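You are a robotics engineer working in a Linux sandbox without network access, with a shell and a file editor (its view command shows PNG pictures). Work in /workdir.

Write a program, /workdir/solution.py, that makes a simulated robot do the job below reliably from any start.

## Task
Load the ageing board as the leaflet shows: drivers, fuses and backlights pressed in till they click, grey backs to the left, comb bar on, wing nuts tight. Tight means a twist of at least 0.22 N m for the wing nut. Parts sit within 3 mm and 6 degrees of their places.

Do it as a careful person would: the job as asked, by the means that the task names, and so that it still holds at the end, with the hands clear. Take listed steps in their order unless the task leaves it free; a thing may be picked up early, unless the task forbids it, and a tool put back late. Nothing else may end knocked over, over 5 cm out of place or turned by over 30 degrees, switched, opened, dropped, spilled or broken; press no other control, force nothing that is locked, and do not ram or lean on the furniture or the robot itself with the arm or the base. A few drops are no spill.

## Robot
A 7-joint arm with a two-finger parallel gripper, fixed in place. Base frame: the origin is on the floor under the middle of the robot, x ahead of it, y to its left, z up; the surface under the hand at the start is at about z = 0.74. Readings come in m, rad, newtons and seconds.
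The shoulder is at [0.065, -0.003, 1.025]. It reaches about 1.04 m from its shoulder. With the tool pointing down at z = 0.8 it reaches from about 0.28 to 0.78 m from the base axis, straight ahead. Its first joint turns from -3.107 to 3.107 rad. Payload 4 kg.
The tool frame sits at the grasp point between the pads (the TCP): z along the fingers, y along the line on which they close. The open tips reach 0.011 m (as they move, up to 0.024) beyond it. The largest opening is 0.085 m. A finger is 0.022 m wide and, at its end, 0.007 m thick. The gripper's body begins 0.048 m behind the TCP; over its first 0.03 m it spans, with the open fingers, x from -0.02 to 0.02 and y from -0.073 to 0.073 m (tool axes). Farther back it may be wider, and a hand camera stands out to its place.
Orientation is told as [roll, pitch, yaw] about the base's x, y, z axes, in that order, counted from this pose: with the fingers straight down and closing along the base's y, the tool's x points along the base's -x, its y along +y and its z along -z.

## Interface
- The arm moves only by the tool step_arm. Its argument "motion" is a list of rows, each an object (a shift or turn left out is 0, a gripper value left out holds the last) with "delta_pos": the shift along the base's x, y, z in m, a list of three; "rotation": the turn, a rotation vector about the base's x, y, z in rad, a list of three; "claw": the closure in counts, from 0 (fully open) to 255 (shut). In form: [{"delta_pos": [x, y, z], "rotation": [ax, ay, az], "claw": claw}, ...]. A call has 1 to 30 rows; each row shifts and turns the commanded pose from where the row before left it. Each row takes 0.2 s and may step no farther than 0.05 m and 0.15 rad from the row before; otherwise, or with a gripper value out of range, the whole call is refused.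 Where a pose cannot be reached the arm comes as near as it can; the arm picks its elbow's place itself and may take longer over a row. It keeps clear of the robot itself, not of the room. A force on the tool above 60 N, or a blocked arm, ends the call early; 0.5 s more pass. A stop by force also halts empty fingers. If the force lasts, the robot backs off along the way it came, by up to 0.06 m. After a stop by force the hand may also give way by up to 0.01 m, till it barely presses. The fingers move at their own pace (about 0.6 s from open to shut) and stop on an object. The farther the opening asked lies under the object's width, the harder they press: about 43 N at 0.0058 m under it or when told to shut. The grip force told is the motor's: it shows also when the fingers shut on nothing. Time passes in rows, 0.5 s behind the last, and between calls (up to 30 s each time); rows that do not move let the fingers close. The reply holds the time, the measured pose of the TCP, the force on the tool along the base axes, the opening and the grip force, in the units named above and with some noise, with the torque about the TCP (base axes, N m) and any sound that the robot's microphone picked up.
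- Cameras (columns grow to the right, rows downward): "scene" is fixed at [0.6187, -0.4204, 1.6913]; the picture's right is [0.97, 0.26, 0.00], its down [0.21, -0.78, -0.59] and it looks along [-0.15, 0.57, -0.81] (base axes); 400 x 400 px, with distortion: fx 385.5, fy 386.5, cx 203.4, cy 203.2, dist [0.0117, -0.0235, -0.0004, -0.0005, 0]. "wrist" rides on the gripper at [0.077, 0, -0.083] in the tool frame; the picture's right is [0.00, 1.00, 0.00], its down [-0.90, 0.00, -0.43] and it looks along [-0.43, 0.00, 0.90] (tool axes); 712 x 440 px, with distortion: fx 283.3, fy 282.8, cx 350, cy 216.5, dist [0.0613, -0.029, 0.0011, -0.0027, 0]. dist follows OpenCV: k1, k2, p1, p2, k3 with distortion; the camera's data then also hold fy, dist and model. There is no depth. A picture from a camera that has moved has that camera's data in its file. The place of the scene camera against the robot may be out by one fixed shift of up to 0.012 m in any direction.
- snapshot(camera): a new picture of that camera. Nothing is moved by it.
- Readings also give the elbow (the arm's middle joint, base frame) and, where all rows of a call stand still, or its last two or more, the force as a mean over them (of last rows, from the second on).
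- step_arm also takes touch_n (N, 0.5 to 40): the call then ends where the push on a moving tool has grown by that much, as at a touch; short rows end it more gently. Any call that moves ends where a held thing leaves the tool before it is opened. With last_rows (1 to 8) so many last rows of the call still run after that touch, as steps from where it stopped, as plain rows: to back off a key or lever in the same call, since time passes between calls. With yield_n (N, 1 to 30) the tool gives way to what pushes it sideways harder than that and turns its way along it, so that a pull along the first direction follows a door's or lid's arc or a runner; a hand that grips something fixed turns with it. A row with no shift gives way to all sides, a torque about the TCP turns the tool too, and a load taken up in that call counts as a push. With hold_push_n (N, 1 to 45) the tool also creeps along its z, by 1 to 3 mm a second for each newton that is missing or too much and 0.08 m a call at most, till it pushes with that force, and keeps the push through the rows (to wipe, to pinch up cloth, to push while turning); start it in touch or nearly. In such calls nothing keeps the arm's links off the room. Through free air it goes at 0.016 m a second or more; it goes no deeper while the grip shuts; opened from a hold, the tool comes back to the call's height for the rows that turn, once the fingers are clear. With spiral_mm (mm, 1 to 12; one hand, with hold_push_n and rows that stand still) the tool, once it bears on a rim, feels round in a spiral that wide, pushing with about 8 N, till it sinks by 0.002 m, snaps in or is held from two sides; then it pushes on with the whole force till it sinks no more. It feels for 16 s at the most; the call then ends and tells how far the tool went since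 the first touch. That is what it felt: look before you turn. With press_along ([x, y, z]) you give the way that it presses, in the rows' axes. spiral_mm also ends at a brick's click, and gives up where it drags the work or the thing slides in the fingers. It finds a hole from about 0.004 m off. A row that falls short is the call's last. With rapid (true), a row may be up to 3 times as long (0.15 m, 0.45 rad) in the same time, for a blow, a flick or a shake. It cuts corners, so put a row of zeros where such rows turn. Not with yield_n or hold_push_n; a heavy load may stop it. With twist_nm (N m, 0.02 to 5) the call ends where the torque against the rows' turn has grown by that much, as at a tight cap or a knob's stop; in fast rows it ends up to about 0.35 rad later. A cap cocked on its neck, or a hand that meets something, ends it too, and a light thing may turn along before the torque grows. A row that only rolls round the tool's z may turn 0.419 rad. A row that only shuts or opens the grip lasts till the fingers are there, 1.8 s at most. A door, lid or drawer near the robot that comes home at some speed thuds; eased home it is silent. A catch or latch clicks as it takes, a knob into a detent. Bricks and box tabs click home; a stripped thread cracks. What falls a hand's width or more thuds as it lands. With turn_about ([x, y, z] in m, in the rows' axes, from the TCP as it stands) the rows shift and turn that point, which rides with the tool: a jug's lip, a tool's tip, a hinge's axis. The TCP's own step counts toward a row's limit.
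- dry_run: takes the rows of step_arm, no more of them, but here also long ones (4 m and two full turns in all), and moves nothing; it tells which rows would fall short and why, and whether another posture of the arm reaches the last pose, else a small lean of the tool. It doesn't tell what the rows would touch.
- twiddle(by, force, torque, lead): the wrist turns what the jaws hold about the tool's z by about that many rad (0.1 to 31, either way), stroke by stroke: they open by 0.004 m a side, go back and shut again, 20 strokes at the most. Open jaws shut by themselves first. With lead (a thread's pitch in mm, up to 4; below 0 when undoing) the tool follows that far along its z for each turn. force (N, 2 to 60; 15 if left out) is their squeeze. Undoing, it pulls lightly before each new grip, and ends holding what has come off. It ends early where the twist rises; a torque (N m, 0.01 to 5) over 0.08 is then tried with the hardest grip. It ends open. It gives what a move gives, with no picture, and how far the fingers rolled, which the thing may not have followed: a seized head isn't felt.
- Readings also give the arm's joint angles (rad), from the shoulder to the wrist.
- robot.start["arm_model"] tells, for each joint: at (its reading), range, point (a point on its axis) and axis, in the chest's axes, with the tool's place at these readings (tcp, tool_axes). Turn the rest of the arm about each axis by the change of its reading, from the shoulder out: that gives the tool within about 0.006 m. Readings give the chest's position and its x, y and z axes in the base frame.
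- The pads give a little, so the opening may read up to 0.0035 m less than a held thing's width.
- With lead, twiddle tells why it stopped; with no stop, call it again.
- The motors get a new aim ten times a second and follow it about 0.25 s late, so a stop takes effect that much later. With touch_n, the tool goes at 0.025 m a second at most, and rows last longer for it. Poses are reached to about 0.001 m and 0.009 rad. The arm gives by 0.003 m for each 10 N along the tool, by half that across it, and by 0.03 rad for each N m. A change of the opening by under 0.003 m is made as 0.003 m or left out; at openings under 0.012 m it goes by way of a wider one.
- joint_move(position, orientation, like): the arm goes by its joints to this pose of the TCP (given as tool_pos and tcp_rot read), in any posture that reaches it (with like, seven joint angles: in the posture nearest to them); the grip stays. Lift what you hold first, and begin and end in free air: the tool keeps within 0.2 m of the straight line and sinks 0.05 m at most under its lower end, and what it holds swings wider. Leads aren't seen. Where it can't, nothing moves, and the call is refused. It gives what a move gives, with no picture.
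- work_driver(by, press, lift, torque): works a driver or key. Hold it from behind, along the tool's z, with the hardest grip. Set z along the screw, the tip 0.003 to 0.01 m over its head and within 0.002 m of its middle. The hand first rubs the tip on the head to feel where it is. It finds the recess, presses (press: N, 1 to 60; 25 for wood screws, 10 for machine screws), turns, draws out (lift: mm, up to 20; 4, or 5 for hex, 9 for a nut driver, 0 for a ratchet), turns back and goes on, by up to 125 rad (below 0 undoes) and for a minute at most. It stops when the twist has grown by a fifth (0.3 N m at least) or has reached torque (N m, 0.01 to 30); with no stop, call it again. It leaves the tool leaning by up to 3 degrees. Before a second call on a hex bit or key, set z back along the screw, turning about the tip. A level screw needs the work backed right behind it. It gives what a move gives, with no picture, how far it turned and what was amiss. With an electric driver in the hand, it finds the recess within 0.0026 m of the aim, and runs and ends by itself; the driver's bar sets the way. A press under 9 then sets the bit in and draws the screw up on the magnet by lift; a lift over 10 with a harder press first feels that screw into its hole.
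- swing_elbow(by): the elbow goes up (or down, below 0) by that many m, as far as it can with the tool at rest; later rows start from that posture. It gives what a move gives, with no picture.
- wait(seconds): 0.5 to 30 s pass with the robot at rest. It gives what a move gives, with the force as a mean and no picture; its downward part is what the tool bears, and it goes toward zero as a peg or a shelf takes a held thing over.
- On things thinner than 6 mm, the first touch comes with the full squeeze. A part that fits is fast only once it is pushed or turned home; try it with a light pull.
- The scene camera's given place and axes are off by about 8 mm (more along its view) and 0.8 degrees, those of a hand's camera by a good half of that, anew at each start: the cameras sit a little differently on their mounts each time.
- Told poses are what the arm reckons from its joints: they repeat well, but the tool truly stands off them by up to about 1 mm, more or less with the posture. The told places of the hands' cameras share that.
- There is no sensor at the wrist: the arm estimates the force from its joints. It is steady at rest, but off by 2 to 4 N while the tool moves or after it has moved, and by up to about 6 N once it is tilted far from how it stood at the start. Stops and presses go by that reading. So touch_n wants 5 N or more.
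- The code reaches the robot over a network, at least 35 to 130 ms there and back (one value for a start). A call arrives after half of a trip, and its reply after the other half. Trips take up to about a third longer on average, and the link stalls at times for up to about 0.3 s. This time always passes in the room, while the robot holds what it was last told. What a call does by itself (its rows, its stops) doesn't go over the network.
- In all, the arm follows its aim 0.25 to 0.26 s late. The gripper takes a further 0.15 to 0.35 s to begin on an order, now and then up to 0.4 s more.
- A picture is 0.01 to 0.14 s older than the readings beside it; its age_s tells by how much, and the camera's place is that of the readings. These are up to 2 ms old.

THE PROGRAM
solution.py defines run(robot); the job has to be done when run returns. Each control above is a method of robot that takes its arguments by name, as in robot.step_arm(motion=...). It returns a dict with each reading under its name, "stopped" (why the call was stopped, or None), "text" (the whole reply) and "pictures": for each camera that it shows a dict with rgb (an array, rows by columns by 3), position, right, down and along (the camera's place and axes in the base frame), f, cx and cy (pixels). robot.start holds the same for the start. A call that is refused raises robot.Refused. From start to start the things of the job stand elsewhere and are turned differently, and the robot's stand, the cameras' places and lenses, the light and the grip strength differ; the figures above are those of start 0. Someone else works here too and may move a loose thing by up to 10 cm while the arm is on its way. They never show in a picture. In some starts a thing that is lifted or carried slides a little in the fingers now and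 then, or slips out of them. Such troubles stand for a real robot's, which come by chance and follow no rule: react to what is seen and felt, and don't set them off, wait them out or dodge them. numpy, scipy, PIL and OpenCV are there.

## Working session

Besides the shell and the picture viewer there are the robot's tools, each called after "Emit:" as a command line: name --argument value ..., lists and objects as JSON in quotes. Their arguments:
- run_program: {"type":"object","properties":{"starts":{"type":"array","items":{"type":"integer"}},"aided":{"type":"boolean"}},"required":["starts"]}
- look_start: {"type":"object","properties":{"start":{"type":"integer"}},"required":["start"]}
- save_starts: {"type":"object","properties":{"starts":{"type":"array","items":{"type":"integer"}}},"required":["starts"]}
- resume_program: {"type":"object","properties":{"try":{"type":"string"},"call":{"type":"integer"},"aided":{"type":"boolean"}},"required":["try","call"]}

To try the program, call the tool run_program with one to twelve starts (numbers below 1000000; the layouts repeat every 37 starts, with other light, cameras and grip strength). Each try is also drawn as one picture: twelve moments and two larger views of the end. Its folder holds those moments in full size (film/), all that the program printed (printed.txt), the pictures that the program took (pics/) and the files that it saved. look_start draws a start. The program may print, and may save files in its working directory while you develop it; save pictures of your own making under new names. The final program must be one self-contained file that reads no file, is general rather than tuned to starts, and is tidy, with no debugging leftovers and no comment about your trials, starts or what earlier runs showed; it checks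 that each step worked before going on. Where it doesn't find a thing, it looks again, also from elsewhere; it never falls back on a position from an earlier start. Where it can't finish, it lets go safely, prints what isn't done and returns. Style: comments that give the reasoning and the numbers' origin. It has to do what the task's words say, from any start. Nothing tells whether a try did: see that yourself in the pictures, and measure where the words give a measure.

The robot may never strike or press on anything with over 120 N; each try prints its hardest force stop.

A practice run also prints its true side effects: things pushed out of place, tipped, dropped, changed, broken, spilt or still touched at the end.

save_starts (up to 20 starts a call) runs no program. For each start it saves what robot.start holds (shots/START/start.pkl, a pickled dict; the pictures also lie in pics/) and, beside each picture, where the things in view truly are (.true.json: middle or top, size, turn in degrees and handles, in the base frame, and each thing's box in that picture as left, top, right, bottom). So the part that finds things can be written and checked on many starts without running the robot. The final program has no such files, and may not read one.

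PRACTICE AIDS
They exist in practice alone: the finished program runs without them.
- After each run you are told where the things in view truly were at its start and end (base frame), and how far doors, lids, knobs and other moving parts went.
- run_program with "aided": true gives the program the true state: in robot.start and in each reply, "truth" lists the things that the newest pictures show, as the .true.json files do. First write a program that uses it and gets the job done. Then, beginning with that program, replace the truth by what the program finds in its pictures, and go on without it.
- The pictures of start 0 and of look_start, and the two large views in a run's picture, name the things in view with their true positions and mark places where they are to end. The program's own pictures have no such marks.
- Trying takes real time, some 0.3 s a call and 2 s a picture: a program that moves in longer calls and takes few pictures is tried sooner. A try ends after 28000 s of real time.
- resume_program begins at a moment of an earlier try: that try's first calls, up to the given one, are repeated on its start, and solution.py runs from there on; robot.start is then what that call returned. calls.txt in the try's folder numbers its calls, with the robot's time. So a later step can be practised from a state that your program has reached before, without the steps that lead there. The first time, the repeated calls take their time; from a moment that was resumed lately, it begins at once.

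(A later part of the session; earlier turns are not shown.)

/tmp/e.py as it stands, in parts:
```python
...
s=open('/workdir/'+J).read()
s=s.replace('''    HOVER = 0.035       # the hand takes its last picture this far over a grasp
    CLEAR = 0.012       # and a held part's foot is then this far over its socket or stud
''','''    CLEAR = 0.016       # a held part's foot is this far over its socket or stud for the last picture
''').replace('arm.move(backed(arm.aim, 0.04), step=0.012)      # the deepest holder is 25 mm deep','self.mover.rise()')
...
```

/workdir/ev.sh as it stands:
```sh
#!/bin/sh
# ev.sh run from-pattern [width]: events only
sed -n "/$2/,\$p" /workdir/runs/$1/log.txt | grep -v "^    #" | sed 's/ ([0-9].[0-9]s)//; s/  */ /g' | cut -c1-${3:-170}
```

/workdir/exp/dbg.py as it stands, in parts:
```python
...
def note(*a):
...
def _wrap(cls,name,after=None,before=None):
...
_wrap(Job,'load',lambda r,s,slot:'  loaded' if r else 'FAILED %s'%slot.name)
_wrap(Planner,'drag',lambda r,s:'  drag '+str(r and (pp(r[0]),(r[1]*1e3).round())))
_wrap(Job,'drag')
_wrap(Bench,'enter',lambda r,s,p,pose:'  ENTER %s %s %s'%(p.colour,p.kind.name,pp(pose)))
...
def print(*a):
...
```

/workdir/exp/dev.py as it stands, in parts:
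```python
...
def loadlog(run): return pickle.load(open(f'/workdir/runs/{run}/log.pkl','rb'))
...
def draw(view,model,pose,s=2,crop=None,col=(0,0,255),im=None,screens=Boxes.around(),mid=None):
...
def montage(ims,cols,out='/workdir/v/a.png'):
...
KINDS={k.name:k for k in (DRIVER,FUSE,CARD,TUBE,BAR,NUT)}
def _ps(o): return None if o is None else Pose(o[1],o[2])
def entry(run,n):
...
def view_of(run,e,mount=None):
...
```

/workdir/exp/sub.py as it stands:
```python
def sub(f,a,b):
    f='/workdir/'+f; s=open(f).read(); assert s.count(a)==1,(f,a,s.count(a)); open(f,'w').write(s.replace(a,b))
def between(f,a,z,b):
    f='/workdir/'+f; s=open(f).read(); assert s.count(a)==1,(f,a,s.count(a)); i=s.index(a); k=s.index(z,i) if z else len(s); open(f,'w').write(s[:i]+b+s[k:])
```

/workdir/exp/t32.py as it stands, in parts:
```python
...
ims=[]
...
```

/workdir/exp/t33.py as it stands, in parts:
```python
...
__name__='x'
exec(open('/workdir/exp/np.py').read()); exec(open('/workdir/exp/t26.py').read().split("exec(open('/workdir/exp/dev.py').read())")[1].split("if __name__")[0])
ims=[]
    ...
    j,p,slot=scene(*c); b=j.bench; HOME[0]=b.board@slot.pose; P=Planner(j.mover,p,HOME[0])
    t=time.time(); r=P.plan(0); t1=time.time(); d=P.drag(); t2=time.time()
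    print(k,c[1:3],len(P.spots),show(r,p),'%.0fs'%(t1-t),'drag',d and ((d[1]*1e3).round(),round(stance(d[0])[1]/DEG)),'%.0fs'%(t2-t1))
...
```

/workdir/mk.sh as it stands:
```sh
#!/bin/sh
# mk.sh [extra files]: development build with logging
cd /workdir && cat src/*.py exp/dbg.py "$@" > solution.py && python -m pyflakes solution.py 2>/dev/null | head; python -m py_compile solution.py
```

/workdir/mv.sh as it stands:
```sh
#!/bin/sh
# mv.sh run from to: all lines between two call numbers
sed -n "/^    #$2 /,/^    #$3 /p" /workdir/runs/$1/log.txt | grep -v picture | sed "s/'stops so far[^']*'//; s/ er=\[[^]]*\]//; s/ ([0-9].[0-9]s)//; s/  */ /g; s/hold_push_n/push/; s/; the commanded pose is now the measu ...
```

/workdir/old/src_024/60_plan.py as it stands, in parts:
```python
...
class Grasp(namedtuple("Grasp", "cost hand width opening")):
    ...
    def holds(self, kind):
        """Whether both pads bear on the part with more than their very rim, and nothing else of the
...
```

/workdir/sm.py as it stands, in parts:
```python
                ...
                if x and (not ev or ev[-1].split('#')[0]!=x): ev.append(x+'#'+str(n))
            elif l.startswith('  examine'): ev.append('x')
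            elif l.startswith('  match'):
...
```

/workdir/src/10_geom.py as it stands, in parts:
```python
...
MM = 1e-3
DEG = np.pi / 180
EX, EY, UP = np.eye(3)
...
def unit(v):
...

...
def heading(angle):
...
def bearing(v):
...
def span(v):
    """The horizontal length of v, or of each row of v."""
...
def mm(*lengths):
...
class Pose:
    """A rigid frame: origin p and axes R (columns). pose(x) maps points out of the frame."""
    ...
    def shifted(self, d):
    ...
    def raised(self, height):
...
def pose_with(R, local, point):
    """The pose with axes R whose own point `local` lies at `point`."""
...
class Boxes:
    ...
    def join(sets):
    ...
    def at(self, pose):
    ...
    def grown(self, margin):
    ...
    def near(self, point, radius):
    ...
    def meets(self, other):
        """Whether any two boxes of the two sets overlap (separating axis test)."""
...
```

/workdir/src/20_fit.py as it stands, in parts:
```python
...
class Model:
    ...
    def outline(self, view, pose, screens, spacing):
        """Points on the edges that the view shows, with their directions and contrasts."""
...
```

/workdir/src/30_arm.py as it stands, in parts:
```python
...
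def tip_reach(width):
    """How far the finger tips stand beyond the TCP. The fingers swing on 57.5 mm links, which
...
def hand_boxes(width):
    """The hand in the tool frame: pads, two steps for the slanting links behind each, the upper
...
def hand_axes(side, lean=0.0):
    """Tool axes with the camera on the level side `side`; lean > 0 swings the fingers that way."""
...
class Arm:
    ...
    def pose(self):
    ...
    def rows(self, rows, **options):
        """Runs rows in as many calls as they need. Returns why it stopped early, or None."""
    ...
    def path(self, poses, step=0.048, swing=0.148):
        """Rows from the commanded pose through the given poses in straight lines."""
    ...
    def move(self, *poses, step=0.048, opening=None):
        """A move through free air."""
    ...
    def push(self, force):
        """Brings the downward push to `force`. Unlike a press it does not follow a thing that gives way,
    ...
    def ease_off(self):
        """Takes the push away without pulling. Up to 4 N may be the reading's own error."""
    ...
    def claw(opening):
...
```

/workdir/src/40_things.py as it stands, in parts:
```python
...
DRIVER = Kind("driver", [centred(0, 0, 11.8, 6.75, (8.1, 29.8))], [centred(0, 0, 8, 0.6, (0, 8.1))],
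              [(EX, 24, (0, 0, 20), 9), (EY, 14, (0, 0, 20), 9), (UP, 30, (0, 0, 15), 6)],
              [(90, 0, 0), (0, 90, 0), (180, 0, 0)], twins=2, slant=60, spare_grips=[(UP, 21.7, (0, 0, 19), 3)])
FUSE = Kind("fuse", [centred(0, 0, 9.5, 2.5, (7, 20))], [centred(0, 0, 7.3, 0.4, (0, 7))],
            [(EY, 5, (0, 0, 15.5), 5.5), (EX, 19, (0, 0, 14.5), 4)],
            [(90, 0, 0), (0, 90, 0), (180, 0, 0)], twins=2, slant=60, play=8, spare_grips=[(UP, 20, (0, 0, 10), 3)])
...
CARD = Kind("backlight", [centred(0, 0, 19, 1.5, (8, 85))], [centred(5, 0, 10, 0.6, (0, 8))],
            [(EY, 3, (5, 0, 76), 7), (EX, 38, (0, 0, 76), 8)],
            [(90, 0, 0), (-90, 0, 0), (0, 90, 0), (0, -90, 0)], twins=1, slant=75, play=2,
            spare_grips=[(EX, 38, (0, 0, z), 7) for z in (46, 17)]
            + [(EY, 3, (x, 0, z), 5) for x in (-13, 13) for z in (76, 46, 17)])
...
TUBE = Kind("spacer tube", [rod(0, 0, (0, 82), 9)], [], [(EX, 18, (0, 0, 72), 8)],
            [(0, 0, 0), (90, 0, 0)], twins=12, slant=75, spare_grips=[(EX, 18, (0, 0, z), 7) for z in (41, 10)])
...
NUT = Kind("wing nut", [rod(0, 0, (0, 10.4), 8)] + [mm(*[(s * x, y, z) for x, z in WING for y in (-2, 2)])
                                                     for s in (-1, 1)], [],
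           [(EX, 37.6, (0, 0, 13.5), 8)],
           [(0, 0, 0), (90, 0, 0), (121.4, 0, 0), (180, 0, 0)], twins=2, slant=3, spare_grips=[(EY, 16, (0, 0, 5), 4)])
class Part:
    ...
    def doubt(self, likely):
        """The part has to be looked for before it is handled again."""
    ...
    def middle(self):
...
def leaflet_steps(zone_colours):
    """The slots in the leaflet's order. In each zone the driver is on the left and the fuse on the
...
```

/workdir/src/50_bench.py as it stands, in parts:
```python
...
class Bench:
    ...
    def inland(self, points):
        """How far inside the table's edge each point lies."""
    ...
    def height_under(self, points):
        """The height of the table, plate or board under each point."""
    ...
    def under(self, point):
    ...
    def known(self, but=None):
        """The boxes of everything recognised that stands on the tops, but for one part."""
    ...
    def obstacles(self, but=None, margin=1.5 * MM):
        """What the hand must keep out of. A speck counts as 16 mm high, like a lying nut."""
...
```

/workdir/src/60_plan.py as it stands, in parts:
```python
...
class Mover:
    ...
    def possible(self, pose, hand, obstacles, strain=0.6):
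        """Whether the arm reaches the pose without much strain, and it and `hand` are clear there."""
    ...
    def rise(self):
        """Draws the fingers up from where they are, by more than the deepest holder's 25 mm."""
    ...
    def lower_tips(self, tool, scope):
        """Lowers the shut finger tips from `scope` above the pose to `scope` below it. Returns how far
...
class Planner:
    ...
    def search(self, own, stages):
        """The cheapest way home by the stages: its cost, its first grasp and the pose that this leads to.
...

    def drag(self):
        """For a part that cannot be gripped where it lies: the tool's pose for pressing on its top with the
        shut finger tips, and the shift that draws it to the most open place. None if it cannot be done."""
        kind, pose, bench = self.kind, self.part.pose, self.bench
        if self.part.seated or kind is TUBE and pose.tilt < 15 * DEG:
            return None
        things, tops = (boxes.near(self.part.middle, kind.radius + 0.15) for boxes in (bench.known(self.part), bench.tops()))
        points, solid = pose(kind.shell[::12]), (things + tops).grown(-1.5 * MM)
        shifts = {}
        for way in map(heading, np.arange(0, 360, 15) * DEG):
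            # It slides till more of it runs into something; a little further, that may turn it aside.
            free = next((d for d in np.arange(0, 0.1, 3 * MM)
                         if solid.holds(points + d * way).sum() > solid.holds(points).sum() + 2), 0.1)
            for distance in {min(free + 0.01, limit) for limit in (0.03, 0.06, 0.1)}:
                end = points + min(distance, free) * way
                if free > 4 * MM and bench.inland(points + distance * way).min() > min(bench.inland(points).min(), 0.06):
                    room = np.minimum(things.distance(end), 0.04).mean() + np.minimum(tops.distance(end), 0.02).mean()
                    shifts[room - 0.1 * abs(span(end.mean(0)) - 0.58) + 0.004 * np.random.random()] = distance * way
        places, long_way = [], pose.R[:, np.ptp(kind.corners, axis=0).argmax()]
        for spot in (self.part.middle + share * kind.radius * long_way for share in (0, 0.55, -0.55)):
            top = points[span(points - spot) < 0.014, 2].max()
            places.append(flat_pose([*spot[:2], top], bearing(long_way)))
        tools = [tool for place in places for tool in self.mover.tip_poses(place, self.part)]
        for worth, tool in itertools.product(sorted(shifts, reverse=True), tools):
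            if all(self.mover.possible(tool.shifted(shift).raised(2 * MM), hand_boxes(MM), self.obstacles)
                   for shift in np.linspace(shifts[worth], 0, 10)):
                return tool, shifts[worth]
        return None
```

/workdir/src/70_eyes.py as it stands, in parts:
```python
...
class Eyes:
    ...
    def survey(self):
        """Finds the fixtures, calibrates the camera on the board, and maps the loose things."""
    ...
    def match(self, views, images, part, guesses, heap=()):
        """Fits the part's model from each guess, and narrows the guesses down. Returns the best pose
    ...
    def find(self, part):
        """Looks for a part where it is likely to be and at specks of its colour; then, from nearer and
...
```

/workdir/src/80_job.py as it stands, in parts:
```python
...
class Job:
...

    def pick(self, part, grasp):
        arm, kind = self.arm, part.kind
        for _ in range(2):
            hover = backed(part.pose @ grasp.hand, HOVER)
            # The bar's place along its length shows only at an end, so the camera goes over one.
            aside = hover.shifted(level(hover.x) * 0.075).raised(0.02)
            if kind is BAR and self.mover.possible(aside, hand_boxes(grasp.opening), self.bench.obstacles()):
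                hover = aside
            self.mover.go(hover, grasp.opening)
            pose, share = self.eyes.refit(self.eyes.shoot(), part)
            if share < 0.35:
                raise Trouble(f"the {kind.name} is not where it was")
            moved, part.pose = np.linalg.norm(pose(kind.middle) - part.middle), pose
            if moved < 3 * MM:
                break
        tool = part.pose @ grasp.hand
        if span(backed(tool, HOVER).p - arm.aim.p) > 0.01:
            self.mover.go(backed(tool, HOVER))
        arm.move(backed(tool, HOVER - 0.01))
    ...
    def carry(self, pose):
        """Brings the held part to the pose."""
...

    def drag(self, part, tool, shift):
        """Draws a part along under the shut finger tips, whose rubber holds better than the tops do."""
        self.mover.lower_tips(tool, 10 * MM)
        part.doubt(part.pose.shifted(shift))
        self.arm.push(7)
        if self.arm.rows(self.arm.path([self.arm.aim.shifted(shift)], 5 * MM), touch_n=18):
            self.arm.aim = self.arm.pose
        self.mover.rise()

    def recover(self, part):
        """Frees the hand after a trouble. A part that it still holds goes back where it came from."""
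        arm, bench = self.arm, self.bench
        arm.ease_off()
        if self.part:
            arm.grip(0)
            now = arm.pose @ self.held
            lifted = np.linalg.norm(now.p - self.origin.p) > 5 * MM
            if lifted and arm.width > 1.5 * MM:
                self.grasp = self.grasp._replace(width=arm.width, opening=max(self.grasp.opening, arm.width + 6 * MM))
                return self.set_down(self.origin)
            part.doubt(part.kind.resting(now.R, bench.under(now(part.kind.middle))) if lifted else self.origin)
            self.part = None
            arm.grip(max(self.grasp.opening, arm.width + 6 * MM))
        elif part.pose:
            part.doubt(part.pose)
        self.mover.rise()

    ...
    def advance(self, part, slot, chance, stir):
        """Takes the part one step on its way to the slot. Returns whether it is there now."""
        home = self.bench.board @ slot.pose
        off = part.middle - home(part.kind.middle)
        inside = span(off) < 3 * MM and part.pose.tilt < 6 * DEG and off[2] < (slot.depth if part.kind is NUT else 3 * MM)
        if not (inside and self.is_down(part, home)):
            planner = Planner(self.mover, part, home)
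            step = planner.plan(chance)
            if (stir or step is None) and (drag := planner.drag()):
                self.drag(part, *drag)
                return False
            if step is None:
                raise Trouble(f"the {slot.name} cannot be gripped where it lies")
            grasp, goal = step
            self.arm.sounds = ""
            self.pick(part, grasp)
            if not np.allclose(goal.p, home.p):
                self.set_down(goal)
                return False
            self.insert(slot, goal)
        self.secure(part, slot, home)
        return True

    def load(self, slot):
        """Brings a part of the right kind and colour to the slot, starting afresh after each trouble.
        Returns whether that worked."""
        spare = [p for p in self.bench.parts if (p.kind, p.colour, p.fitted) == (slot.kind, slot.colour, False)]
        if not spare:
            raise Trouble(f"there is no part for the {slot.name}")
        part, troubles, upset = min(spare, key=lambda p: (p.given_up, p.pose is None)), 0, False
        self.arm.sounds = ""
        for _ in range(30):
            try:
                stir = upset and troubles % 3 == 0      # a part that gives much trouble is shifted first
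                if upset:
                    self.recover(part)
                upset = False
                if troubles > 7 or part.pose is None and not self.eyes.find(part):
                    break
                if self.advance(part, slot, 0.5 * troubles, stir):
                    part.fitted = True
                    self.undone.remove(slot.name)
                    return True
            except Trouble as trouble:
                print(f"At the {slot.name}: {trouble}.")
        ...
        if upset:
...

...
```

```bash
cd /workdir && ./ev.sh 028_start3 '== left wing nut' 150 | grep -v "^ push\|^ ENTER\|^ !! \|^ examine" | head -70; ./mv.sh 028_start3 373 378; ./mv.sh 028_start3 433 438;  ./mv.sh 028_start3 456 460
```

```text
== left wing nut
 plan wing nut w=38/48 d=9.4 yaw 39 lean -0 roll -0 -> stage yaw -91 lean 62 at [135. 561. 746.] tilt 28
 refit #373 wing nut share 0.43 moved [-1.9 1.6 -0. ] rot [-0. -0. 0.1] 
PRINT At the left wing nut: the wing nut is not in the fingers as it should be.
 recovered likely [555.1 39. 747.2] [-46.1 -0. -90. ]
 match #382 white wing nut g=1 n=0 score -0.50 [555.1 39. 747.2] [-46.1 -0. -90. ] 
 match #382 white wing nut g=174 n=0 score 0.24 [456.2 -37.5 748.6] [ 66.1 2.2 -78.7] 
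 match #388 white wing nut g=54 n=21 score 0.82 [539.2 17.9 751.6] [-46.7 0.3 121.4] 
 plan wing nut w=38/48 d=6.0 yaw 42 lean 5 roll 0 -> stage yaw 89 lean -26 at [499. 50. 750.] tilt 90
 refit #394 wing nut share 0.83 moved [-0.2 -0. 0. ] rot [ 0. -0. -0.] 
 in_hand #401 foot d(tool)=[0.9 0.4 0.5] rot [ 0. -0.3 0.1] share 0.67/0.67 
 sink True d=[-0.1 -0.1 -2. ]
 match #408 white wing nut g=1 n=0 score 0.24 [499.9 46.4 747. ] [ 6. -18.2 76.9] 
 match #408 white wing nut g=54 n=23 score 0.84 [499.4 43.4 751.7] [ 3.6 -0.1 121.2] 
 plan wing nut w=38/48 d=4.4 yaw -89 lean -40 roll -0 -> stage yaw -92 lean 53 at [135. 561. 746.] tilt 28
 refit #415 wing nut share 0.83 moved [0.3 0.7 0.3] rot [ 0. -0. 0.1] 
PRINT At the left wing nut: a move was stopped: stopped in row 6: the held thing left the tool; the commanded pose is now the measured one.
 recovered likely [450.3 134. 750.1] [ 13.7 -0. 108.5]
 match #427 white wing nut g=1 n=0 score -0.47 [446.9 134.2 750.6] [ 12.2 -0.4 110.3] 
 match #427 white wing nut g=174 n=0 score 0.80 [464.9 100.3 747.1] [ 22.7 -17.2 89.8] 
 plan wing nut w=37/47 d=2.7 yaw -77 lean -35 roll -0 -> stage yaw -77 lean 28 at [497. 64. 746.] tilt 28
 refit #434 wing nut share 0.85 moved [0.2 0.4 0.1] rot [ 0. -0. 0.3] 
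PRINT At the left wing nut: the wing nut is not in the fingers as it should be.
 recovered likely [465. 100.8 747.3] [ 23. -17.3 89.8]
 match #445 white wing nut g=1 n=0 score -0.50 [465. 100.8 747.3] [ 23. -17.3 89.8] 
 match #445 white wing nut g=174 n=0 score 0.22 [378.2 39. 737.6] [-47.1 6.5 -5.1] 
 match #451 white wing nut g=54 n=20 score 0.83 [448.5 129.9 752. ] [-141.9 0. 121.9] 
 plan wing nut w=38/48 d=4.5 yaw 110 lean -40 roll 0 -> stage yaw -92 lean 54 at [135. 561. 746.] tilt 28
 drag ('[443.2 136.7 782.9] [-51.9 0. 180. ]', array([ 87., -50., 0.]))
 match #462 white wing nut g=1 n=0 score -0.50 [535.1 79.9 752. ] [-141.9 0. 121.9] 
 match #462 white wing nut g=174 n=0 score 0.23 [421.2 -15.1 738.1] [-178.3 -7.2 5.9] 
 match #468 white wing nut g=54 n=26 score 0.83 [453.3 127.8 747.3] [-140.1 -17.4 90. ] 
 plan wing nut w=37/47 d=2.8 yaw 112 lean -40 roll 0 -> stage yaw -47 lean 23 at [496. 62. 746.] tilt 28
 refit #475 wing nut share 0.88 moved [ 0.5 -0.2 0.1] rot [-0. 0. 0.3] 
PRINT At the left wing nut: the wing nut is not in the fingers as it should be.
 recovered likely [453.8 127.7 747.4] [-139.9 -17.4 90. ]
 match #486 white wing nut g=1 n=0 score -0.50 [453.8 127.7 747.4] [-139.9 -17.4 90. ] 
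 match #486 white wing nut g=174 n=0 score 0.19 [356.4 72.3 745.2] [ -1.5 -48.5 20.9] 
 match #492 white wing nut g=54 n=25 score 0.84 [476.6 106.1 751.5] [ 33. -0.4 121.2] 
 plan wing nut w=38/48 d=4.2 yaw -68 lean -40 roll 0 -> stage yaw -92 lean 53 at [135. 561. 746.] tilt 28
 refit #498 wing nut share 0.86 moved [-0.1 0.8 0.3] rot [ 0. 0. -0.] 
 in_hand #508 foot d(tool)=[-0.3 -0.3 -0. ] rot [ 0.1 -0.2 -0.1] share 0.88/0.91 
 sink True d=[-0.1 -0.3 -1.7]
 match #516 white wing nut g=1 n=0 score -0.18 [134.5 561.5 747.5] [70.9 -5.1 24.3] 
 match #516 white wing nut g=54 n=10 score 0.74 [135.2 560.5 739.2] [-106.7 0. -0. ] 
 match #516 white wing nut g=174 n=0 score 0.74 [135.2 560.5 739.2] [-106.7 0. -0. ] 
 plan wing nut w=38/48 d=10.7 yaw -93 lean 0 roll -0 -> HOME yaw 6 lean -0 at [437. 352. 857.] tilt 0
 refit #523 wing nut share 0.78 moved [-0. 0.1 0.1] rot [-0. -0. -0.1] 
 in_hand #532 foot d(tool)=[-0.6 0.2 -0.8] rot [-0.3 0.1 0.1] share 0.87/0.87 
 board_near #532 d=[-0.2 -0.1 0.4]
 line_up tool home [436.9 352.4 884.5]
 seat left wing nut True d=[-0.2 -1.1 6.2]
 tighten True
 loaded (45.0s)
== right wing nut
 plan wing nut w=38/48 d=10.7 yaw 62 lean 0 roll 0 -> HOME yaw 31 lean -0 at [635. 154. 857.] tilt 0
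 refit #617 wing nut share 0.85 moved [0.4 0.2 0. ] rot [-0. 0. 0.] 
 in_hand #624 foot d(tool)=[0.1 0.1 0.5] rot [ 0.2 -0. -0.1] share 0.85/0.85 
 board_near #624 d=[-0.3 0.1 0.2]
 line_up tool home [634.3 154.2 885.8]
 seat right wing nut True d=[ 0.3 -0.1 6.9]
 tighten False
 tighten True
 loaded
PRINT The board is loaded.
END cpu 77
 refit #373 wing nut share 0.43 moved [-1.9 1.6 -0. ] rot [-0. -0. 0.1] 
 #374 4 t=1234 p=[564.9 48.5 787.8] e=[0.1 0.2 0.1] F=[-0.41 -0.31 1.12] w=47.5 
 #375 7{'touch_n': 12} t=1236 p=[565.1 48.4 762.1] e=[ 0.3 0. -0.6] F=[-0.2 0.6 -0.4] w=47.5 
 #376 2 t=1237 p=[564.9 48.3 764.1] e=[ 0.1 -0.1 1.4] F=[-0.04 -0.43 1.97] w=14.9 
 !! Job.pick: Trouble('the wing nut is not in the fingers as it should be')
PRINT At the left wing nut: the wing nut is not in the fingers as it should be.
 #377 2 t=1238 p=[564.9 48.3 764.1] e=[ 0.1 -0.1 1.4] F=[-0.06 -1.34 3.74] w=14.9 
 #378 2 t=1240 p=[564.8 48.5 762. ] e=[-0. 0.1 -0.7] F=[ 0.22 -0.15 1.35] w=47.5 
 #433 10 t=1336 p=[471.7 83.9 799.6] e=[ 0. -0.1 -0.4] F=[ 0.61 -0.73 -0.74] w=46.4 
 refit #434 wing nut share 0.85 moved [0.2 0.4 0.1] rot [ 0. -0. 0.3] 
 #435 4 t=1338 p=[471.7 84.4 789.9] e=[-0.2 -0. -0.2] F=[ 0.59 -1.11 0.64] w=46.4 
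 #436 8{'touch_n': 7} t=1340 p=[472.3 84.2 763.8] e=[ 0.4 -0.2 2.6] F=[-0.3 -1.3 6.5] w=46.7 
 #437 2 t=1342 p=[475.1 84.1 765.9] e=[ 3.2 -0.3 4.7] F=[ 1.41 -0.84 9.23] w=14.9 
 !! Job.pick: Trouble('the wing nut is not in the fingers as it should be')
PRINT At the left wing nut: the wing nut is not in the fingers as it should be.
 #438 4 t=1343 p=[474.1 84.2 766.1] e=[ 1.2 -0.4 1.5] F=[ 1.44 -1.05 4.44] w=14.9 
 #456 14 t=1378 p=[443.2 137.2 801.9] e=[-0. 0.5 -1. ] F=[-0.18 -1.41 0.16] w=0.0 
 #457 8{'touch_n': 7} t=1380 p=[443.8 136.7 782. ] e=[ 0.6 -0.1 9.1] F=[ 0.5 -0.2 0.5] w=0.0 ['touch']
 #458 4 t=1382 p=[444. 136.2 781.7] e=[ 1.7 -0.3 2.7] F=[-0.36 0.02 5.69] w=0.0 
 push 7 F=[-0.36 0.02 5.69] 
 #459 21{'touch_n': 18} t=1386 p=[528.2 85.6 779. ] e=[-0.7 -0.9 -0. ] F=[-0.7 1.1 -0.6] w=0.0 
 #460 6 t=1388 p=[528.4 85.9 813.7] e=[-0.5 -0.6 -0.3] F=[-0.12 -0.66 -0.29] w=0.0 
```

```bash
cd /workdir && cat > exp/picks.py <<'E'
# picks.py kind runs..: outcome of each planned grasp
import sys,re,glob,collections
kind=sys.argv[1]; out=collections.defaultdict(list)
for pat in sys.argv[2:]:
  for d in sorted(glob.glob('/workdir/runs/%s*'%pat)):
    L=open(d+'/log.txt').read().split('\n'); pose=None
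    for i,l in enumerate(L):
        m=re.match(r'  (match|ENTER).*%s.*\[(.*?)\] \[(.*?)\]'%kind,l)
        if l.startswith('== '): pose=None
        if m and (m[1]=='ENTER' or float(re.search(r'score (\S+)',l)[1])>0.55): pose=[round(float(x)) for x in m[3].split()[1:]]
        m=re.match(r'  plan .*%s w=(\d+)/\d+ d=(\S+) yaw \S+ lean (\S+) roll (\S+) -> (\w+) yaw \S+ lean (\S+) at .* tilt (\d+)'%kind,l)
        if not m: continue
        res='?'
        for k in L[i+1:]:
            if k.startswith('  DROP'): res='h'; break
            if k.startswith('  !!'): res='slip' if 'left the' in k else 'GRIP' if 'not in the fingers' in k else k[25:60]; break
            if k.startswith('  in_hand'): res='ok'; break
            if k.startswith(('  drag','  plan')): break
        print(d[-11:].strip('/'),pose,'w',m[1],'d',m[2],'lean',m[3],'r',m[4],'>',m[6],m[5][0],'tilt',m[7],res); pose=None
E
python exp/picks.py nut 023 024 025 028 | sort -k2,3 | awk '{$1=""; print}' | uniq -c
```

```text
      1  None w 38 d 6.2 lean 35 r 0 > -27 s tilt 28 h
      1  None w 38 d 10.7 lean 0 r 0 > -0 H tilt 0 ok
      1  None w 38 d 9.4 lean -0 r -0 > 62 s tilt 28 GRIP
      1  [-17, 90] w 37 d 2.7 lean -35 r -0 > 28 s tilt 28 GRIP
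      1  [-17, 90] w 37 d 2.8 lean -40 r 0 > 23 s tilt 28 GRIP
      1  [-7, 89] w 38 d 3.4 lean 25 r 7 > -36 s tilt 28 ok
      1  [0, 0] w 38 d 10.7 lean -0 r -0 > 0 H tilt 0 ok
      1  [0, 0] w 38 d 10.7 lean 0 r -0 > -0 H tilt 0 ok
      1  [0, 121] w 38 d 4.2 lean -40 r 0 > 53 s tilt 28 ok
      1  [0, 121] w 38 d 4.4 lean -40 r -0 > 53 s tilt 28 slip
      1  [0, 121] w 38 d 6.0 lean 5 r 0 > -26 s tilt 90 ok
      1  [0, 122] w 38 d 4.5 lean -40 r 0 > 54 s tilt 28 ?
```

```bash
cd /workdir && cat > exp/t34.py <<'E'
# t34.py run kind n:pose ...  pictures with the logged pose of that kind nearest the picture's middle
exec(open('/workdir/exp/dev.py').read())
run,kind=sys.argv[1],[k for n,k in KINDS.items() if sys.argv[2] in n][0]; ims=[]
for n in map(int,sys.argv[3:]):
    e=entry(run,n); v=view_of(run,e); nx=[x for x in loadlog(run) if x['n']>=e['n']]
    if e['held']: P=_ps(e['tool'])@_ps(e['held'][1])
    else:
        for x in nx:
            ps=[_ps(p[2]) for p in x['parts'] if p[0]==kind.name and p[2] is not None and not p[3] and span(p[2][1]-v.pose.p)<0.2]
            if ps: break
        P=min(ps,key=lambda p:span(p.p-_ps(e['tool']).p))
    im=draw(v,kind.model,P,s=2 if kind.radius<0.03 else 1,crop=130,mid=kind.middle); cv2.putText(im,str(e['n']),(5,20),0,0.7,(0,255,255),2); ims.append(im)
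montage(ims,4)
E
python exp/t34.py 028_start3 nut 373 394 415 425 434 475 498 508
```

```text
(no output)
```

View /workdir/v/a.png

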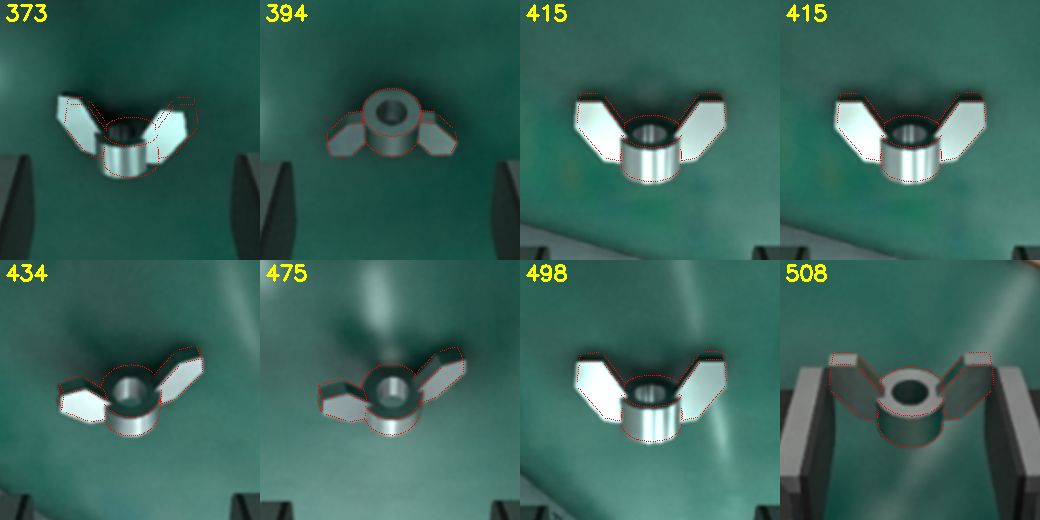

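```bash
cd /workdir && cat > exp/shares.py <<'E'
import sys,re,glob,collections,numpy as np
out=collections.defaultdict(list)
for pat in sys.argv[1:]:
  for d in sorted(glob.glob('/workdir/runs/%s*'%pat)):
    L=[l for l in open(d+'/log.txt') if not l.startswith('    #')]
    for i,l in enumerate(L):
        m=re.match(r'  refit #(\d+) (.*) share (\S+)',l)
        if m and L[i-1].startswith(('  plan','  refit')):
            nxt=[k for k in L[i+1:i+4] if not k.startswith('  refit')][0]
            out[m[2]].append((float(m[3]),'F' if 'fingers' in nxt else 'M' if 'not where' in nxt else ''))
for k,v in out.items(): print(k,len(v),' '.join('%.2f%s'%x for x in sorted(v) if x[0]<0.7), '| fails above:',[x[0] for x in v if x[1] and x[0]>=0.7])
E
python exp/shares.py 023 025 027 028
```

```text
driver 123 0.00M 0.05M | fails above: [0.98, 1.0, 1.0, 0.84, 0.96, 1.0, 0.98, 1.0, 0.93, 0.98, 0.98, 1.0, 1.0, 1.0, 1.0, 1.0, 1.0, 0.97, 1.0, 1.0, 1.0, 1.0]
fuse 116 0.00M 0.00M 0.00M 0.00M 0.11M 0.42F 0.54 0.60 0.66 0.66 0.68 0.68 0.69 0.69 0.69F 0.69F | fails above: [1.0, 1.0, 0.87, 0.94, 0.96, 0.83, 0.83, 0.92, 0.7, 0.82, 0.82, 0.8, 0.85, 0.86, 0.88, 0.82, 0.85, 0.83, 0.83, 0.7, 0.86, 0.91, 0.93, 0.88, 0.91, 0.79, 0.75, 0.87, 0.88, 0.93]
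backlight 218 0.00M 0.00M 0.00M 0.15M 0.20M 0.26M 0.37F 0.40F 0.43F 0.44F 0.44F 0.45 0.52F 0.64 | fails above: [0.8, 1.0, 0.99, 1.0, 1.0, 0.93, 0.91, 0.93, 0.97, 0.96, 0.97, 0.97, 0.98, 0.98, 1.0, 0.99, 1.0, 1.0, 0.98, 1.0, 1.0, 0.99, 0.73]
spacer tube 25 0.54 0.65 0.68 | fails above: []
comb bar 10  | fails above: [0.88]
wing nut 28 0.43F 0.51 0.55F 0.63 0.67 0.67 0.68 0.69 | fails above: [0.87, 0.85, 0.88]
```

```bash
cd /workdir && python - <<'E'
exec(open('exp/sub.py').read())
between('src/60_plan.py','    def drag(self):',None,'''    def escapes(self):
        """Level shifts that take the part to a more open place, the best first."""
        kind, bench = self.kind, self.bench
        things, tops = (some.near(self.part.middle, kind.radius + 0.15) for some in (bench.known(self.part), bench.tops()))
        points, solid, shifts = self.part.pose(kind.shell[::12]), (things + tops).grown(-1.5 * MM), {}
        for way in map(heading, np.arange(0, 360, 15) * DEG):
            # It slides till more of it runs into something; a little further, that may turn it aside.
            free = next((d for d in np.arange(0, 0.1, 3 * MM)
                         if solid.holds(points + d * way).sum() > solid.holds(points).sum() + 2), 0.1)
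            for distance in {min(free + 0.01, limit) for limit in (0.025, 0.05, 0.1)}:
                end = points + min(distance, free) * way
                if free > 4 * MM and bench.inland(points + distance * way).min() > min(bench.inland(points).min(), 0.06):
                    room = np.minimum(things.distance(end), 0.04).mean() + np.minimum(tops.distance(end), 0.02).mean()
                    shifts[room - 0.1 * abs(span(end.mean(0)) - 0.58) + 0.004 * np.random.random()] = distance * way
        return [shifts[worth] for worth in sorted(shifts, reverse=True)]

    def shove(self):
        """For a part that cannot be gripped where it lies: the tool's pose with the shut finger tips
        beside it, and the shift that pushes it clear. None if it cannot be done."""
        kind, pose, hand = self.kind, self.part.pose, hand_boxes(MM)
        if self.part.seated or kind is TUBE and pose.tilt < 15 * DEG:
            return None
        body, zs, escapes = kind.boxes.at(pose).grown(2 * MM), pose(kind.corners)[:, 2], self.escapes()
        heights = [z for z in zs.min() + mm(1, 5, 12, 26) if z < zs.max() - 1.5 * MM]
        for aside, lean, shift, z, yaw in itertools.product((0, 0.5, -0.5), (0, 25, -25), escapes, heights, (0, 90, 180, 270)):
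            way, R = unit(shift), hand_axes(heading(bearing(shift) + yaw * DEG), lean * DEG)
            tips = np.append(self.part.middle[:2], z + 11 * MM * abs(np.sin(lean * DEG)))
            tool = pose_with(R, UP * tip_reach(0), tips + aside * kind.radius * np.cross(UP, way))
            back = bisect.bisect(range(250), False, key=lambda k: not hand.at(tool.shifted(-k * MM * way)).meets(body))
            tool = tool.shifted(-back * MM * way)
            if back and all(self.mover.possible(tool.shifted(some).raised(2 * MM), hand, self.obstacles)
                            for some in np.linspace(0, shift, 10)):
                return tool, shift
        return None
''')
between('src/80_job.py','    def drag(self, part, tool, shift):','    def recover','''    def shove(self, part, tool, shift):
        """Pushes a part along with the side of the shut finger tips, just over the top that it lies on."""
        arm = self.arm
        if self.mover.lower_tips(tool, 1.5 * MM) > -1 * MM:
            arm.push(0)
        part.doubt(part.pose.shifted(shift))
        if arm.rows(arm.path([arm.aim.shifted(shift)], 5 * MM), touch_n=15):
            arm.aim = arm.pose
        arm.move(arm.aim.shifted(-3 * MM * unit(shift)))
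        self.mover.rise()

''')
sub('src/80_job.py','''            if (stir or step is None) and (drag := planner.drag()):
                self.drag(part, *drag)''','''            if (stir or step is None) and (shove := planner.shove()):
                self.shove(part, *shove)''')
sub('src/80_job.py','    def pick(self, part, grasp):\n','    def pick(self, part, grasp, least):\n        """Takes the part if a last picture bears out at least the given share of its outline."""\n')
sub('src/80_job.py','if share < 0.35:','if share < least:')
sub('src/80_job.py','self.pick(part, grasp)','self.pick(part, grasp, 0.35 if chance else 0.58)       # after a trouble its pose is fresh')
sub('src/80_job.py','stir = upset and troubles % 3 == 0 ','stir = upset and troubles == 5 ')
sub('exp/dbg.py',"_wrap(Planner,'drag'","_wrap(Planner,'shove'")
sub('exp/dbg.py',"_wrap(Job,'drag')","_wrap(Job,'shove')")
sub('sm.py',"            elif l.startswith('  examine')","            elif l.startswith('  drag'): ev.append('noshove' if 'None' in l else 'SHOVE')\n            elif l.startswith('  examine')")
E
sed -i 's/P.drag()/P.shove()/' exp/t32.py exp/t33.py; grep -n "def lower_tips" -A6 src/60_plan.py; timeout 570 python exp/t32.py | cut -c1-170
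```

```text
98:    def lower_tips(self, tool, scope):
99-        """Lowers the shut finger tips from `scope` above the pose to `scope` below it. Returns how far
100-        above it they met something."""
101-        self.go(tool.raised(scope + 0.01), MM)
102-        return self.arm.lower(tool.p[2] - scope, 7) - scope
103-
104-    def touch(self, place, scope, part=None):
0 left spacer tube 7 w=18/28 d=8.6 yaw -7 lean 5 roll 0 -> stage yaw 63 lean 3 tilt 90 3s drag (array([24.,  6.,  0.]), 0) 2s
1 orange backlight 2 3 w=38/48 d=2.4 yaw 9 lean -5 roll 0 -> stage yaw 32 lean -3 tilt 90 3s drag (array([-25.,   0.,   0.]), 0) 1s
2 right spacer tube 5 w=18/28 d=9.1 yaw -125 lean -10 roll 0 -> stage yaw -93 lean -10 tilt 90 2s drag (array([-35.,  35.,   0.]), 0) 2s
3 comb bar 0 None 2s drag (array([-18.,  18.,   0.]), 0) 4s
4 fuse of the orange zone 7 w=20/26 d=2.2 yaw 27 lean 0 roll -5 -> stage yaw -150 lean -21 tilt 90 2s drag (array([ -0., -50.,   0.]), 0) 1s
5 green backlight 1 7 None 2s drag (array([  6., -24.,   0.]), 0) 2s
6 green backlight 3 7 None 5s drag (array([-11., -19.,   0.]), 0) 1s
7 right wing nut 7 None 1s drag (array([ 0., 50.,  0.]), 0) 1s
8 fuse of the green zone 7 None 1s drag (array([ 10., -16.,   0.]), 0) 1s
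9 green backlight 1 5 None 0s drag (array([-13.,  13.,   0.]), 25) 5s
10 green backlight 1 5 None 1s drag (array([-14.,   8.,   0.]), 25) 2s
11 green backlight 1 5 None 3s drag None 4s
12 green backlight 3 5 None 0s drag (array([-28., -28.,   0.]), 0) 1s
```

View /workdir/v/a.png

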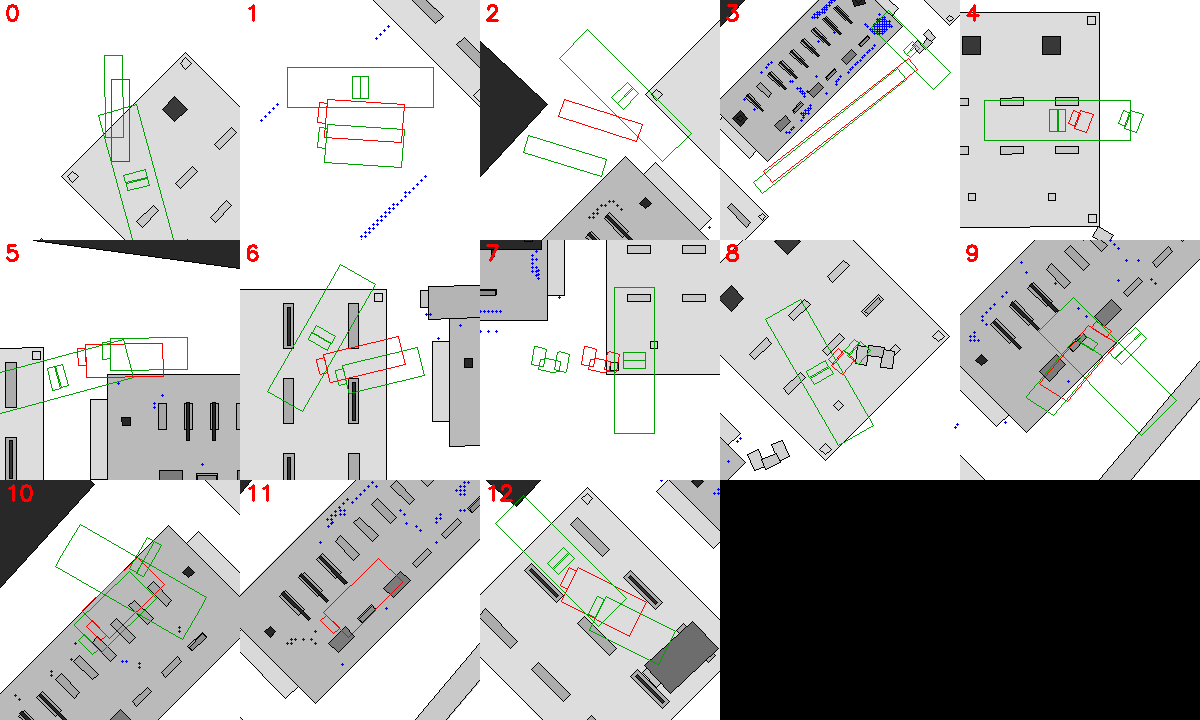

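```bash
cd /workdir && python - <<'E'
exec(open('exp/sub.py').read())
sub('src/80_job.py','''        if self.mover.lower_tips(tool, 1.5 * MM) > -1 * MM:
            arm.push(0)
''','''        self.mover.lower_tips(tool, 1.5 * MM)
        arm.ease_off()
''')
E
cat > exp/juggle.py <<'E'
# juggle harness: instead of inserting, drop the part somewhere, and fetch it again
JUG=globals().get('JUG',[(NUT,9),(FUSE,6),(CARD,6),(TUBE,2),(DRIVER,3)])
_rng=np.random.default_rng(int(time.time()*1000)%100000)
class _Dropped(Exception): pass
def _ins(self,slot,home):
    b,arm=self.bench,self.arm; part=self.part
    for _ in range(200):
        p=b.board(mm(_rng.uniform(-300,300),_rng.uniform(-150,110),0))
        if b.inland(p[None])[0]<0.1 or not 0.4<span(p)<0.8 or (b.height_under(p[None])[0]>b.table and _rng.random()<NEAR): continue
        R=hand_axes(heading(bearing(p)+_rng.uniform(-1.6,1.6)),_rng.uniform(-35,55)*DEG)
        tool=Pose(b.under(p)+UP*(_rng.uniform(0.06,0.11)+part.kind.radius),R)
        if self.mover.possible(tool,hand_boxes(0.06)+part.kind.boxes.at(self.held),b.obstacles(margin=0.015)): break
    self.carry(tool@self.held)
    d=heading(_rng.uniform(0,6.3))*0.004
    arm.rows([{'delta_pos':d.tolist(),'claw':arm.claw(max(arm.width+8*MM,14*MM))}]+[{'delta_pos':d.tolist()}]*2+[arm.STILL]*2)
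    note('  DROP j at %s'%((arm.pose@self.held).p*1e3).round())
    self.recover(part); raise _Dropped()
NEAR=0.85
Job.insert=_ins
def _work(self):
    self.eyes.survey(); slots=leaflet_steps(self.bench.zone_colours); self.undone=[s.name for s in slots]
    for part in self.bench.parts:
        if part.pose is None: self.eyes.find(part)
    for kind,count in JUG:
        slot=[s for s in slots if s.kind is kind][1]; fails=0
        spare=[p for p in self.bench.parts if (p.kind,p.colour)==(kind,slot.colour)]
        for p in spare[1:]: p.given_up=1
        for k in range(count):
            try: fails+=not self.load(slot)
            except _Dropped: pass
            if fails>1: break
    self.undone=[]
Job.work=_work
E
./mk.sh exp/juggle.py
```

```text
(no output)
```

Emit:
run_program --starts '[4,12,15]' --aided true

```text
start 4: the program ran to its end; ended at 5411 s after 2905 calls; force stops 0; side effects: none; picture: runs/029_start4/film.png
truly, at the start (base frame, m): blue comb bar middle [0.362, 0.11, 0.747], turned 136.0 degrees; silver spacer tube middle [0.684, 0.168, 0.785], turned -45.0 degrees; silver spacer tube middle [0.74, 0.111, 0.785], turned -45.0 degrees; white plug-in backlight middle [0.211, 0.524, 0.786], turned -45.0 degrees; white plug-in backlight middle [0.22, 0.621, 0.786], turned -45.0 degrees; white plug-in backlight middle [0.206, 0.423, 0.786], turned -45.0 degrees; green plug-in backlight middle [0.114, 0.515, 0.786], turned -45.0 degrees; green plug-in backlight middle [0.312, 0.529, 0.786], turned -45.0 degrees; green plug-in backlight middle [0.165, 0.57, 0.786], turned -45.0 degrees; orange plug-in backlight middle [0.266, 0.575, 0.786], turned -45.0 degrees; orange plug-in backlight middle [0.259, 0.476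, 0.786], turned -45.0 degrees; orange plug-in backlight middle [0.16, 0.469, 0.786], turned -45.0 degrees; green driver block middle [0.79, -0.014, 0.747], turned 101.0 degrees; orange driver block middle [0.833, 0.164, 0.747], turned 159.0 degrees; white driver block middle [0.569, 0.015, 0.75], turned -106.0 degrees; purple fuse middle [0.597, 0.102, 0.757], turned -45.0 degrees
truly, at the end (base frame, m): blue comb bar middle [0.362, 0.11, 0.747], turned 136.0 degrees; silver spacer tube middle [0.642, 0.112, 0.785], turned -31.0 degrees; silver spacer tube middle [0.74, 0.111, 0.785], turned -45.0 degrees; white plug-in backlight middle [0.386, 0.372, 0.769], turned -139.0 degrees; white plug-in backlight middle [0.333, 0.465, 0.745], turned -47.0 degrees; white plug-in backlight middle [0.341, 0.526, 0.746], turned -45.0 degrees; green plug-in backlight middle [0.114, 0.515, 0.786], turned -45.0 degrees; green plug-in backlight middle [0.31, 0.531, 0.786], turned -45.0 degrees; green plug-in backlight middle [0.165, 0.57, 0.786], turned -45.0 degrees; orange plug-in backlight middle [0.266, 0.575, 0.786], turned -45.0 degrees; orange plug-in backlight middle [0.259, 0.476, 0.786], turned -45.0 degrees; orange plug-in backlight middle [0.16, 0.469, 0.786], turned -45.0 degrees; green driver block middle [0.396, 0.157, 0.747], turned 37.0 degrees; orange driver block middle [0.833, 0.164, 0.747], turned 159.0 degrees; white driver block middle [0.569, 0.015, 0.75], turned -106.0 degrees; purple fuse middle [0.529, 0.39, 0.747], turned 171.0 degrees
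The board is loaded.

start 12: the program ran to its end; ended at 4389 s after 2317 calls; force stops 1, the hardest at 60 N; side effects: none; picture: runs/029_start12/film.png
truly, at the start (base frame, m): blue comb bar middle [0.44, 0.244, 0.747], turned 117.0 degrees; silver spacer tube middle [0.79, 0.203, 0.785], turned -45.0 degrees; silver spacer tube middle [0.846, 0.146, 0.785], turned -45.0 degrees; white plug-in backlight middle [0.317, 0.559, 0.786], turned -45.0 degrees; white plug-in backlight middle [0.326, 0.657, 0.786], turned -45.0 degrees; white plug-in backlight middle [0.312, 0.459, 0.786], turned -45.0 degrees; green plug-in backlight middle [0.22, 0.551, 0.786], turned -45.0 degrees; green plug-in backlight middle [0.418, 0.565, 0.786], turned -45.0 degrees; green plug-in backlight middle [0.271, 0.605, 0.786], turned -45.0 degrees; orange plug-in backlight middle [0.372, 0.611, 0.786], turned -45.0 degrees; orange plug-in backlight middle [0.365, 0.512, 0.786], turned -45.0 degrees; orange plug-in backlight middle [0.266, 0.505, 0.786], turned -45.0 degrees; green driver block middle [0.868, -0.003, 0.747], turned 174.0 degrees; orange driver block middle [0.656, -0.037, 0.747], turned 143.0 degrees; white driver block middle [0.598, 0.059, 0.747], turned 80.0 degrees; purple fuse middle [0.703, 0.138, 0.757], turned -45.0 degrees
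truly, at the end (base frame, m): blue comb bar middle [0.438, 0.243, 0.747], turned 117.0 degrees; silver spacer tube middle [0.683, 0.373, 0.748], turned -77.0 degrees; silver spacer tube middle [0.846, 0.146, 0.785], turned -45.0 degrees; white plug-in backlight middle [0.317, 0.559, 0.786], turned -45.0 degrees; white plug-in backlight middle [0.326, 0.657, 0.786], turned -45.0 degrees; white plug-in backlight middle [0.66, 0.135, 0.749], turned -45.0 degrees; green plug-in backlight middle [0.22, 0.551, 0.786], turned -45.0 degrees; green plug-in backlight middle [0.418, 0.565, 0.786], turned -45.0 degrees; green plug-in backlight middle [0.271, 0.605, 0.786], turned -45.0 degrees; orange plug-in backlight middle [0.372, 0.611, 0.786], turned -45.0 degrees; orange plug-in backlight middle [0.365, 0.512, 0.786], turned -45.0 degrees; orange plug-in backlight middle [0.266, 0.505, 0.786], turned -45.0 degrees; green driver block middle [0.657, 0.178, 0.755], turned -38.0 degrees; orange driver block middle [0.656, -0.037, 0.747], turned 143.0 degrees; white driver block middle [0.598, 0.059, 0.747], turned 80.0 degrees; purple fuse middle [0.3, 0.636, 0.746], turned -170.0 degrees
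The board is loaded.

start 15: the program ran to its end; ended at 4875 s after 2658 calls; force stops 1, the hardest at 63 N; side effects: none; picture: runs/029_start15/film.png
truly, at the start (base frame, m): blue comb bar middle [0.449, 0.158, 0.747], turned 146.0 degrees; silver spacer tube middle [0.754, 0.168, 0.785], turned -45.0 degrees; silver spacer tube middle [0.811, 0.111, 0.785], turned -45.0 degrees; white plug-in backlight middle [0.282, 0.524, 0.786], turned -45.0 degrees; white plug-in backlight middle [0.291, 0.621, 0.786], turned -45.0 degrees; white plug-in backlight middle [0.277, 0.423, 0.786], turned -45.0 degrees; green plug-in backlight middle [0.185, 0.515, 0.786], turned -45.0 degrees; green plug-in backlight middle [0.383, 0.529, 0.786], turned -45.0 degrees; green plug-in backlight middle [0.236, 0.57, 0.786], turned -45.0 degrees; orange plug-in backlight middle [0.337, 0.575, 0.786], turned -45.0 degrees; orange plug-in backlight middle [0.33, 0.476, 0.786], turned -45.0 degrees; orange plug-in backlight middle [0.231, 0.469, 0.786], turned -45.0 degrees; green driver block middle [0.626, 0.422, 0.747], turned -122.0 degrees; orange driver block middle [0.82, -0.072, 0.747], turned -93.0 degrees; white driver block middle [0.687, 0.165, 0.751], turned 161.0 degrees; purple fuse middle [0.668, 0.102, 0.757], turned -45.0 degrees
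truly, at the end (base frame, m): blue comb bar middle [0.448, 0.157, 0.747], turned 147.0 degrees; silver spacer tube middle [0.452, 0.244, 0.748], turned -134.0 degrees; silver spacer tube middle [0.811, 0.111, 0.785], turned -45.0 degrees; white plug-in backlight middle [0.282, 0.524, 0.786], turned -45.0 degrees; white plug-in backlight middle [0.291, 0.621, 0.786], turned -45.0 degrees; white plug-in backlight middle [0.703, 0.238, 0.743], turned -25.0 degrees; green plug-in backlight middle [0.185, 0.515, 0.786], turned -45.0 degrees; green plug-in backlight middle [0.383, 0.529, 0.786], turned -45.0 degrees; green plug-in backlight middle [0.236, 0.57, 0.786], turned -45.0 degrees; orange plug-in backlight middle [0.337, 0.575, 0.786], turned -45.0 degrees; orange plug-in backlight middle [0.33, 0.476, 0.786], turned -45.0 degrees; orange plug-in backlight middle [0.231, 0.469, 0.786], turned -45.0 degrees; green driver block middle [0.398, 0.482, 0.747], turned -135.0 degrees; orange driver block middle [0.82, -0.072, 0.747], turned -93.0 degrees; white driver block middle [0.687, 0.165, 0.751], turned 161.0 degrees; purple fuse middle [0.499, 0.457, 0.742], turned -158.0 degrees
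The board is loaded.
```

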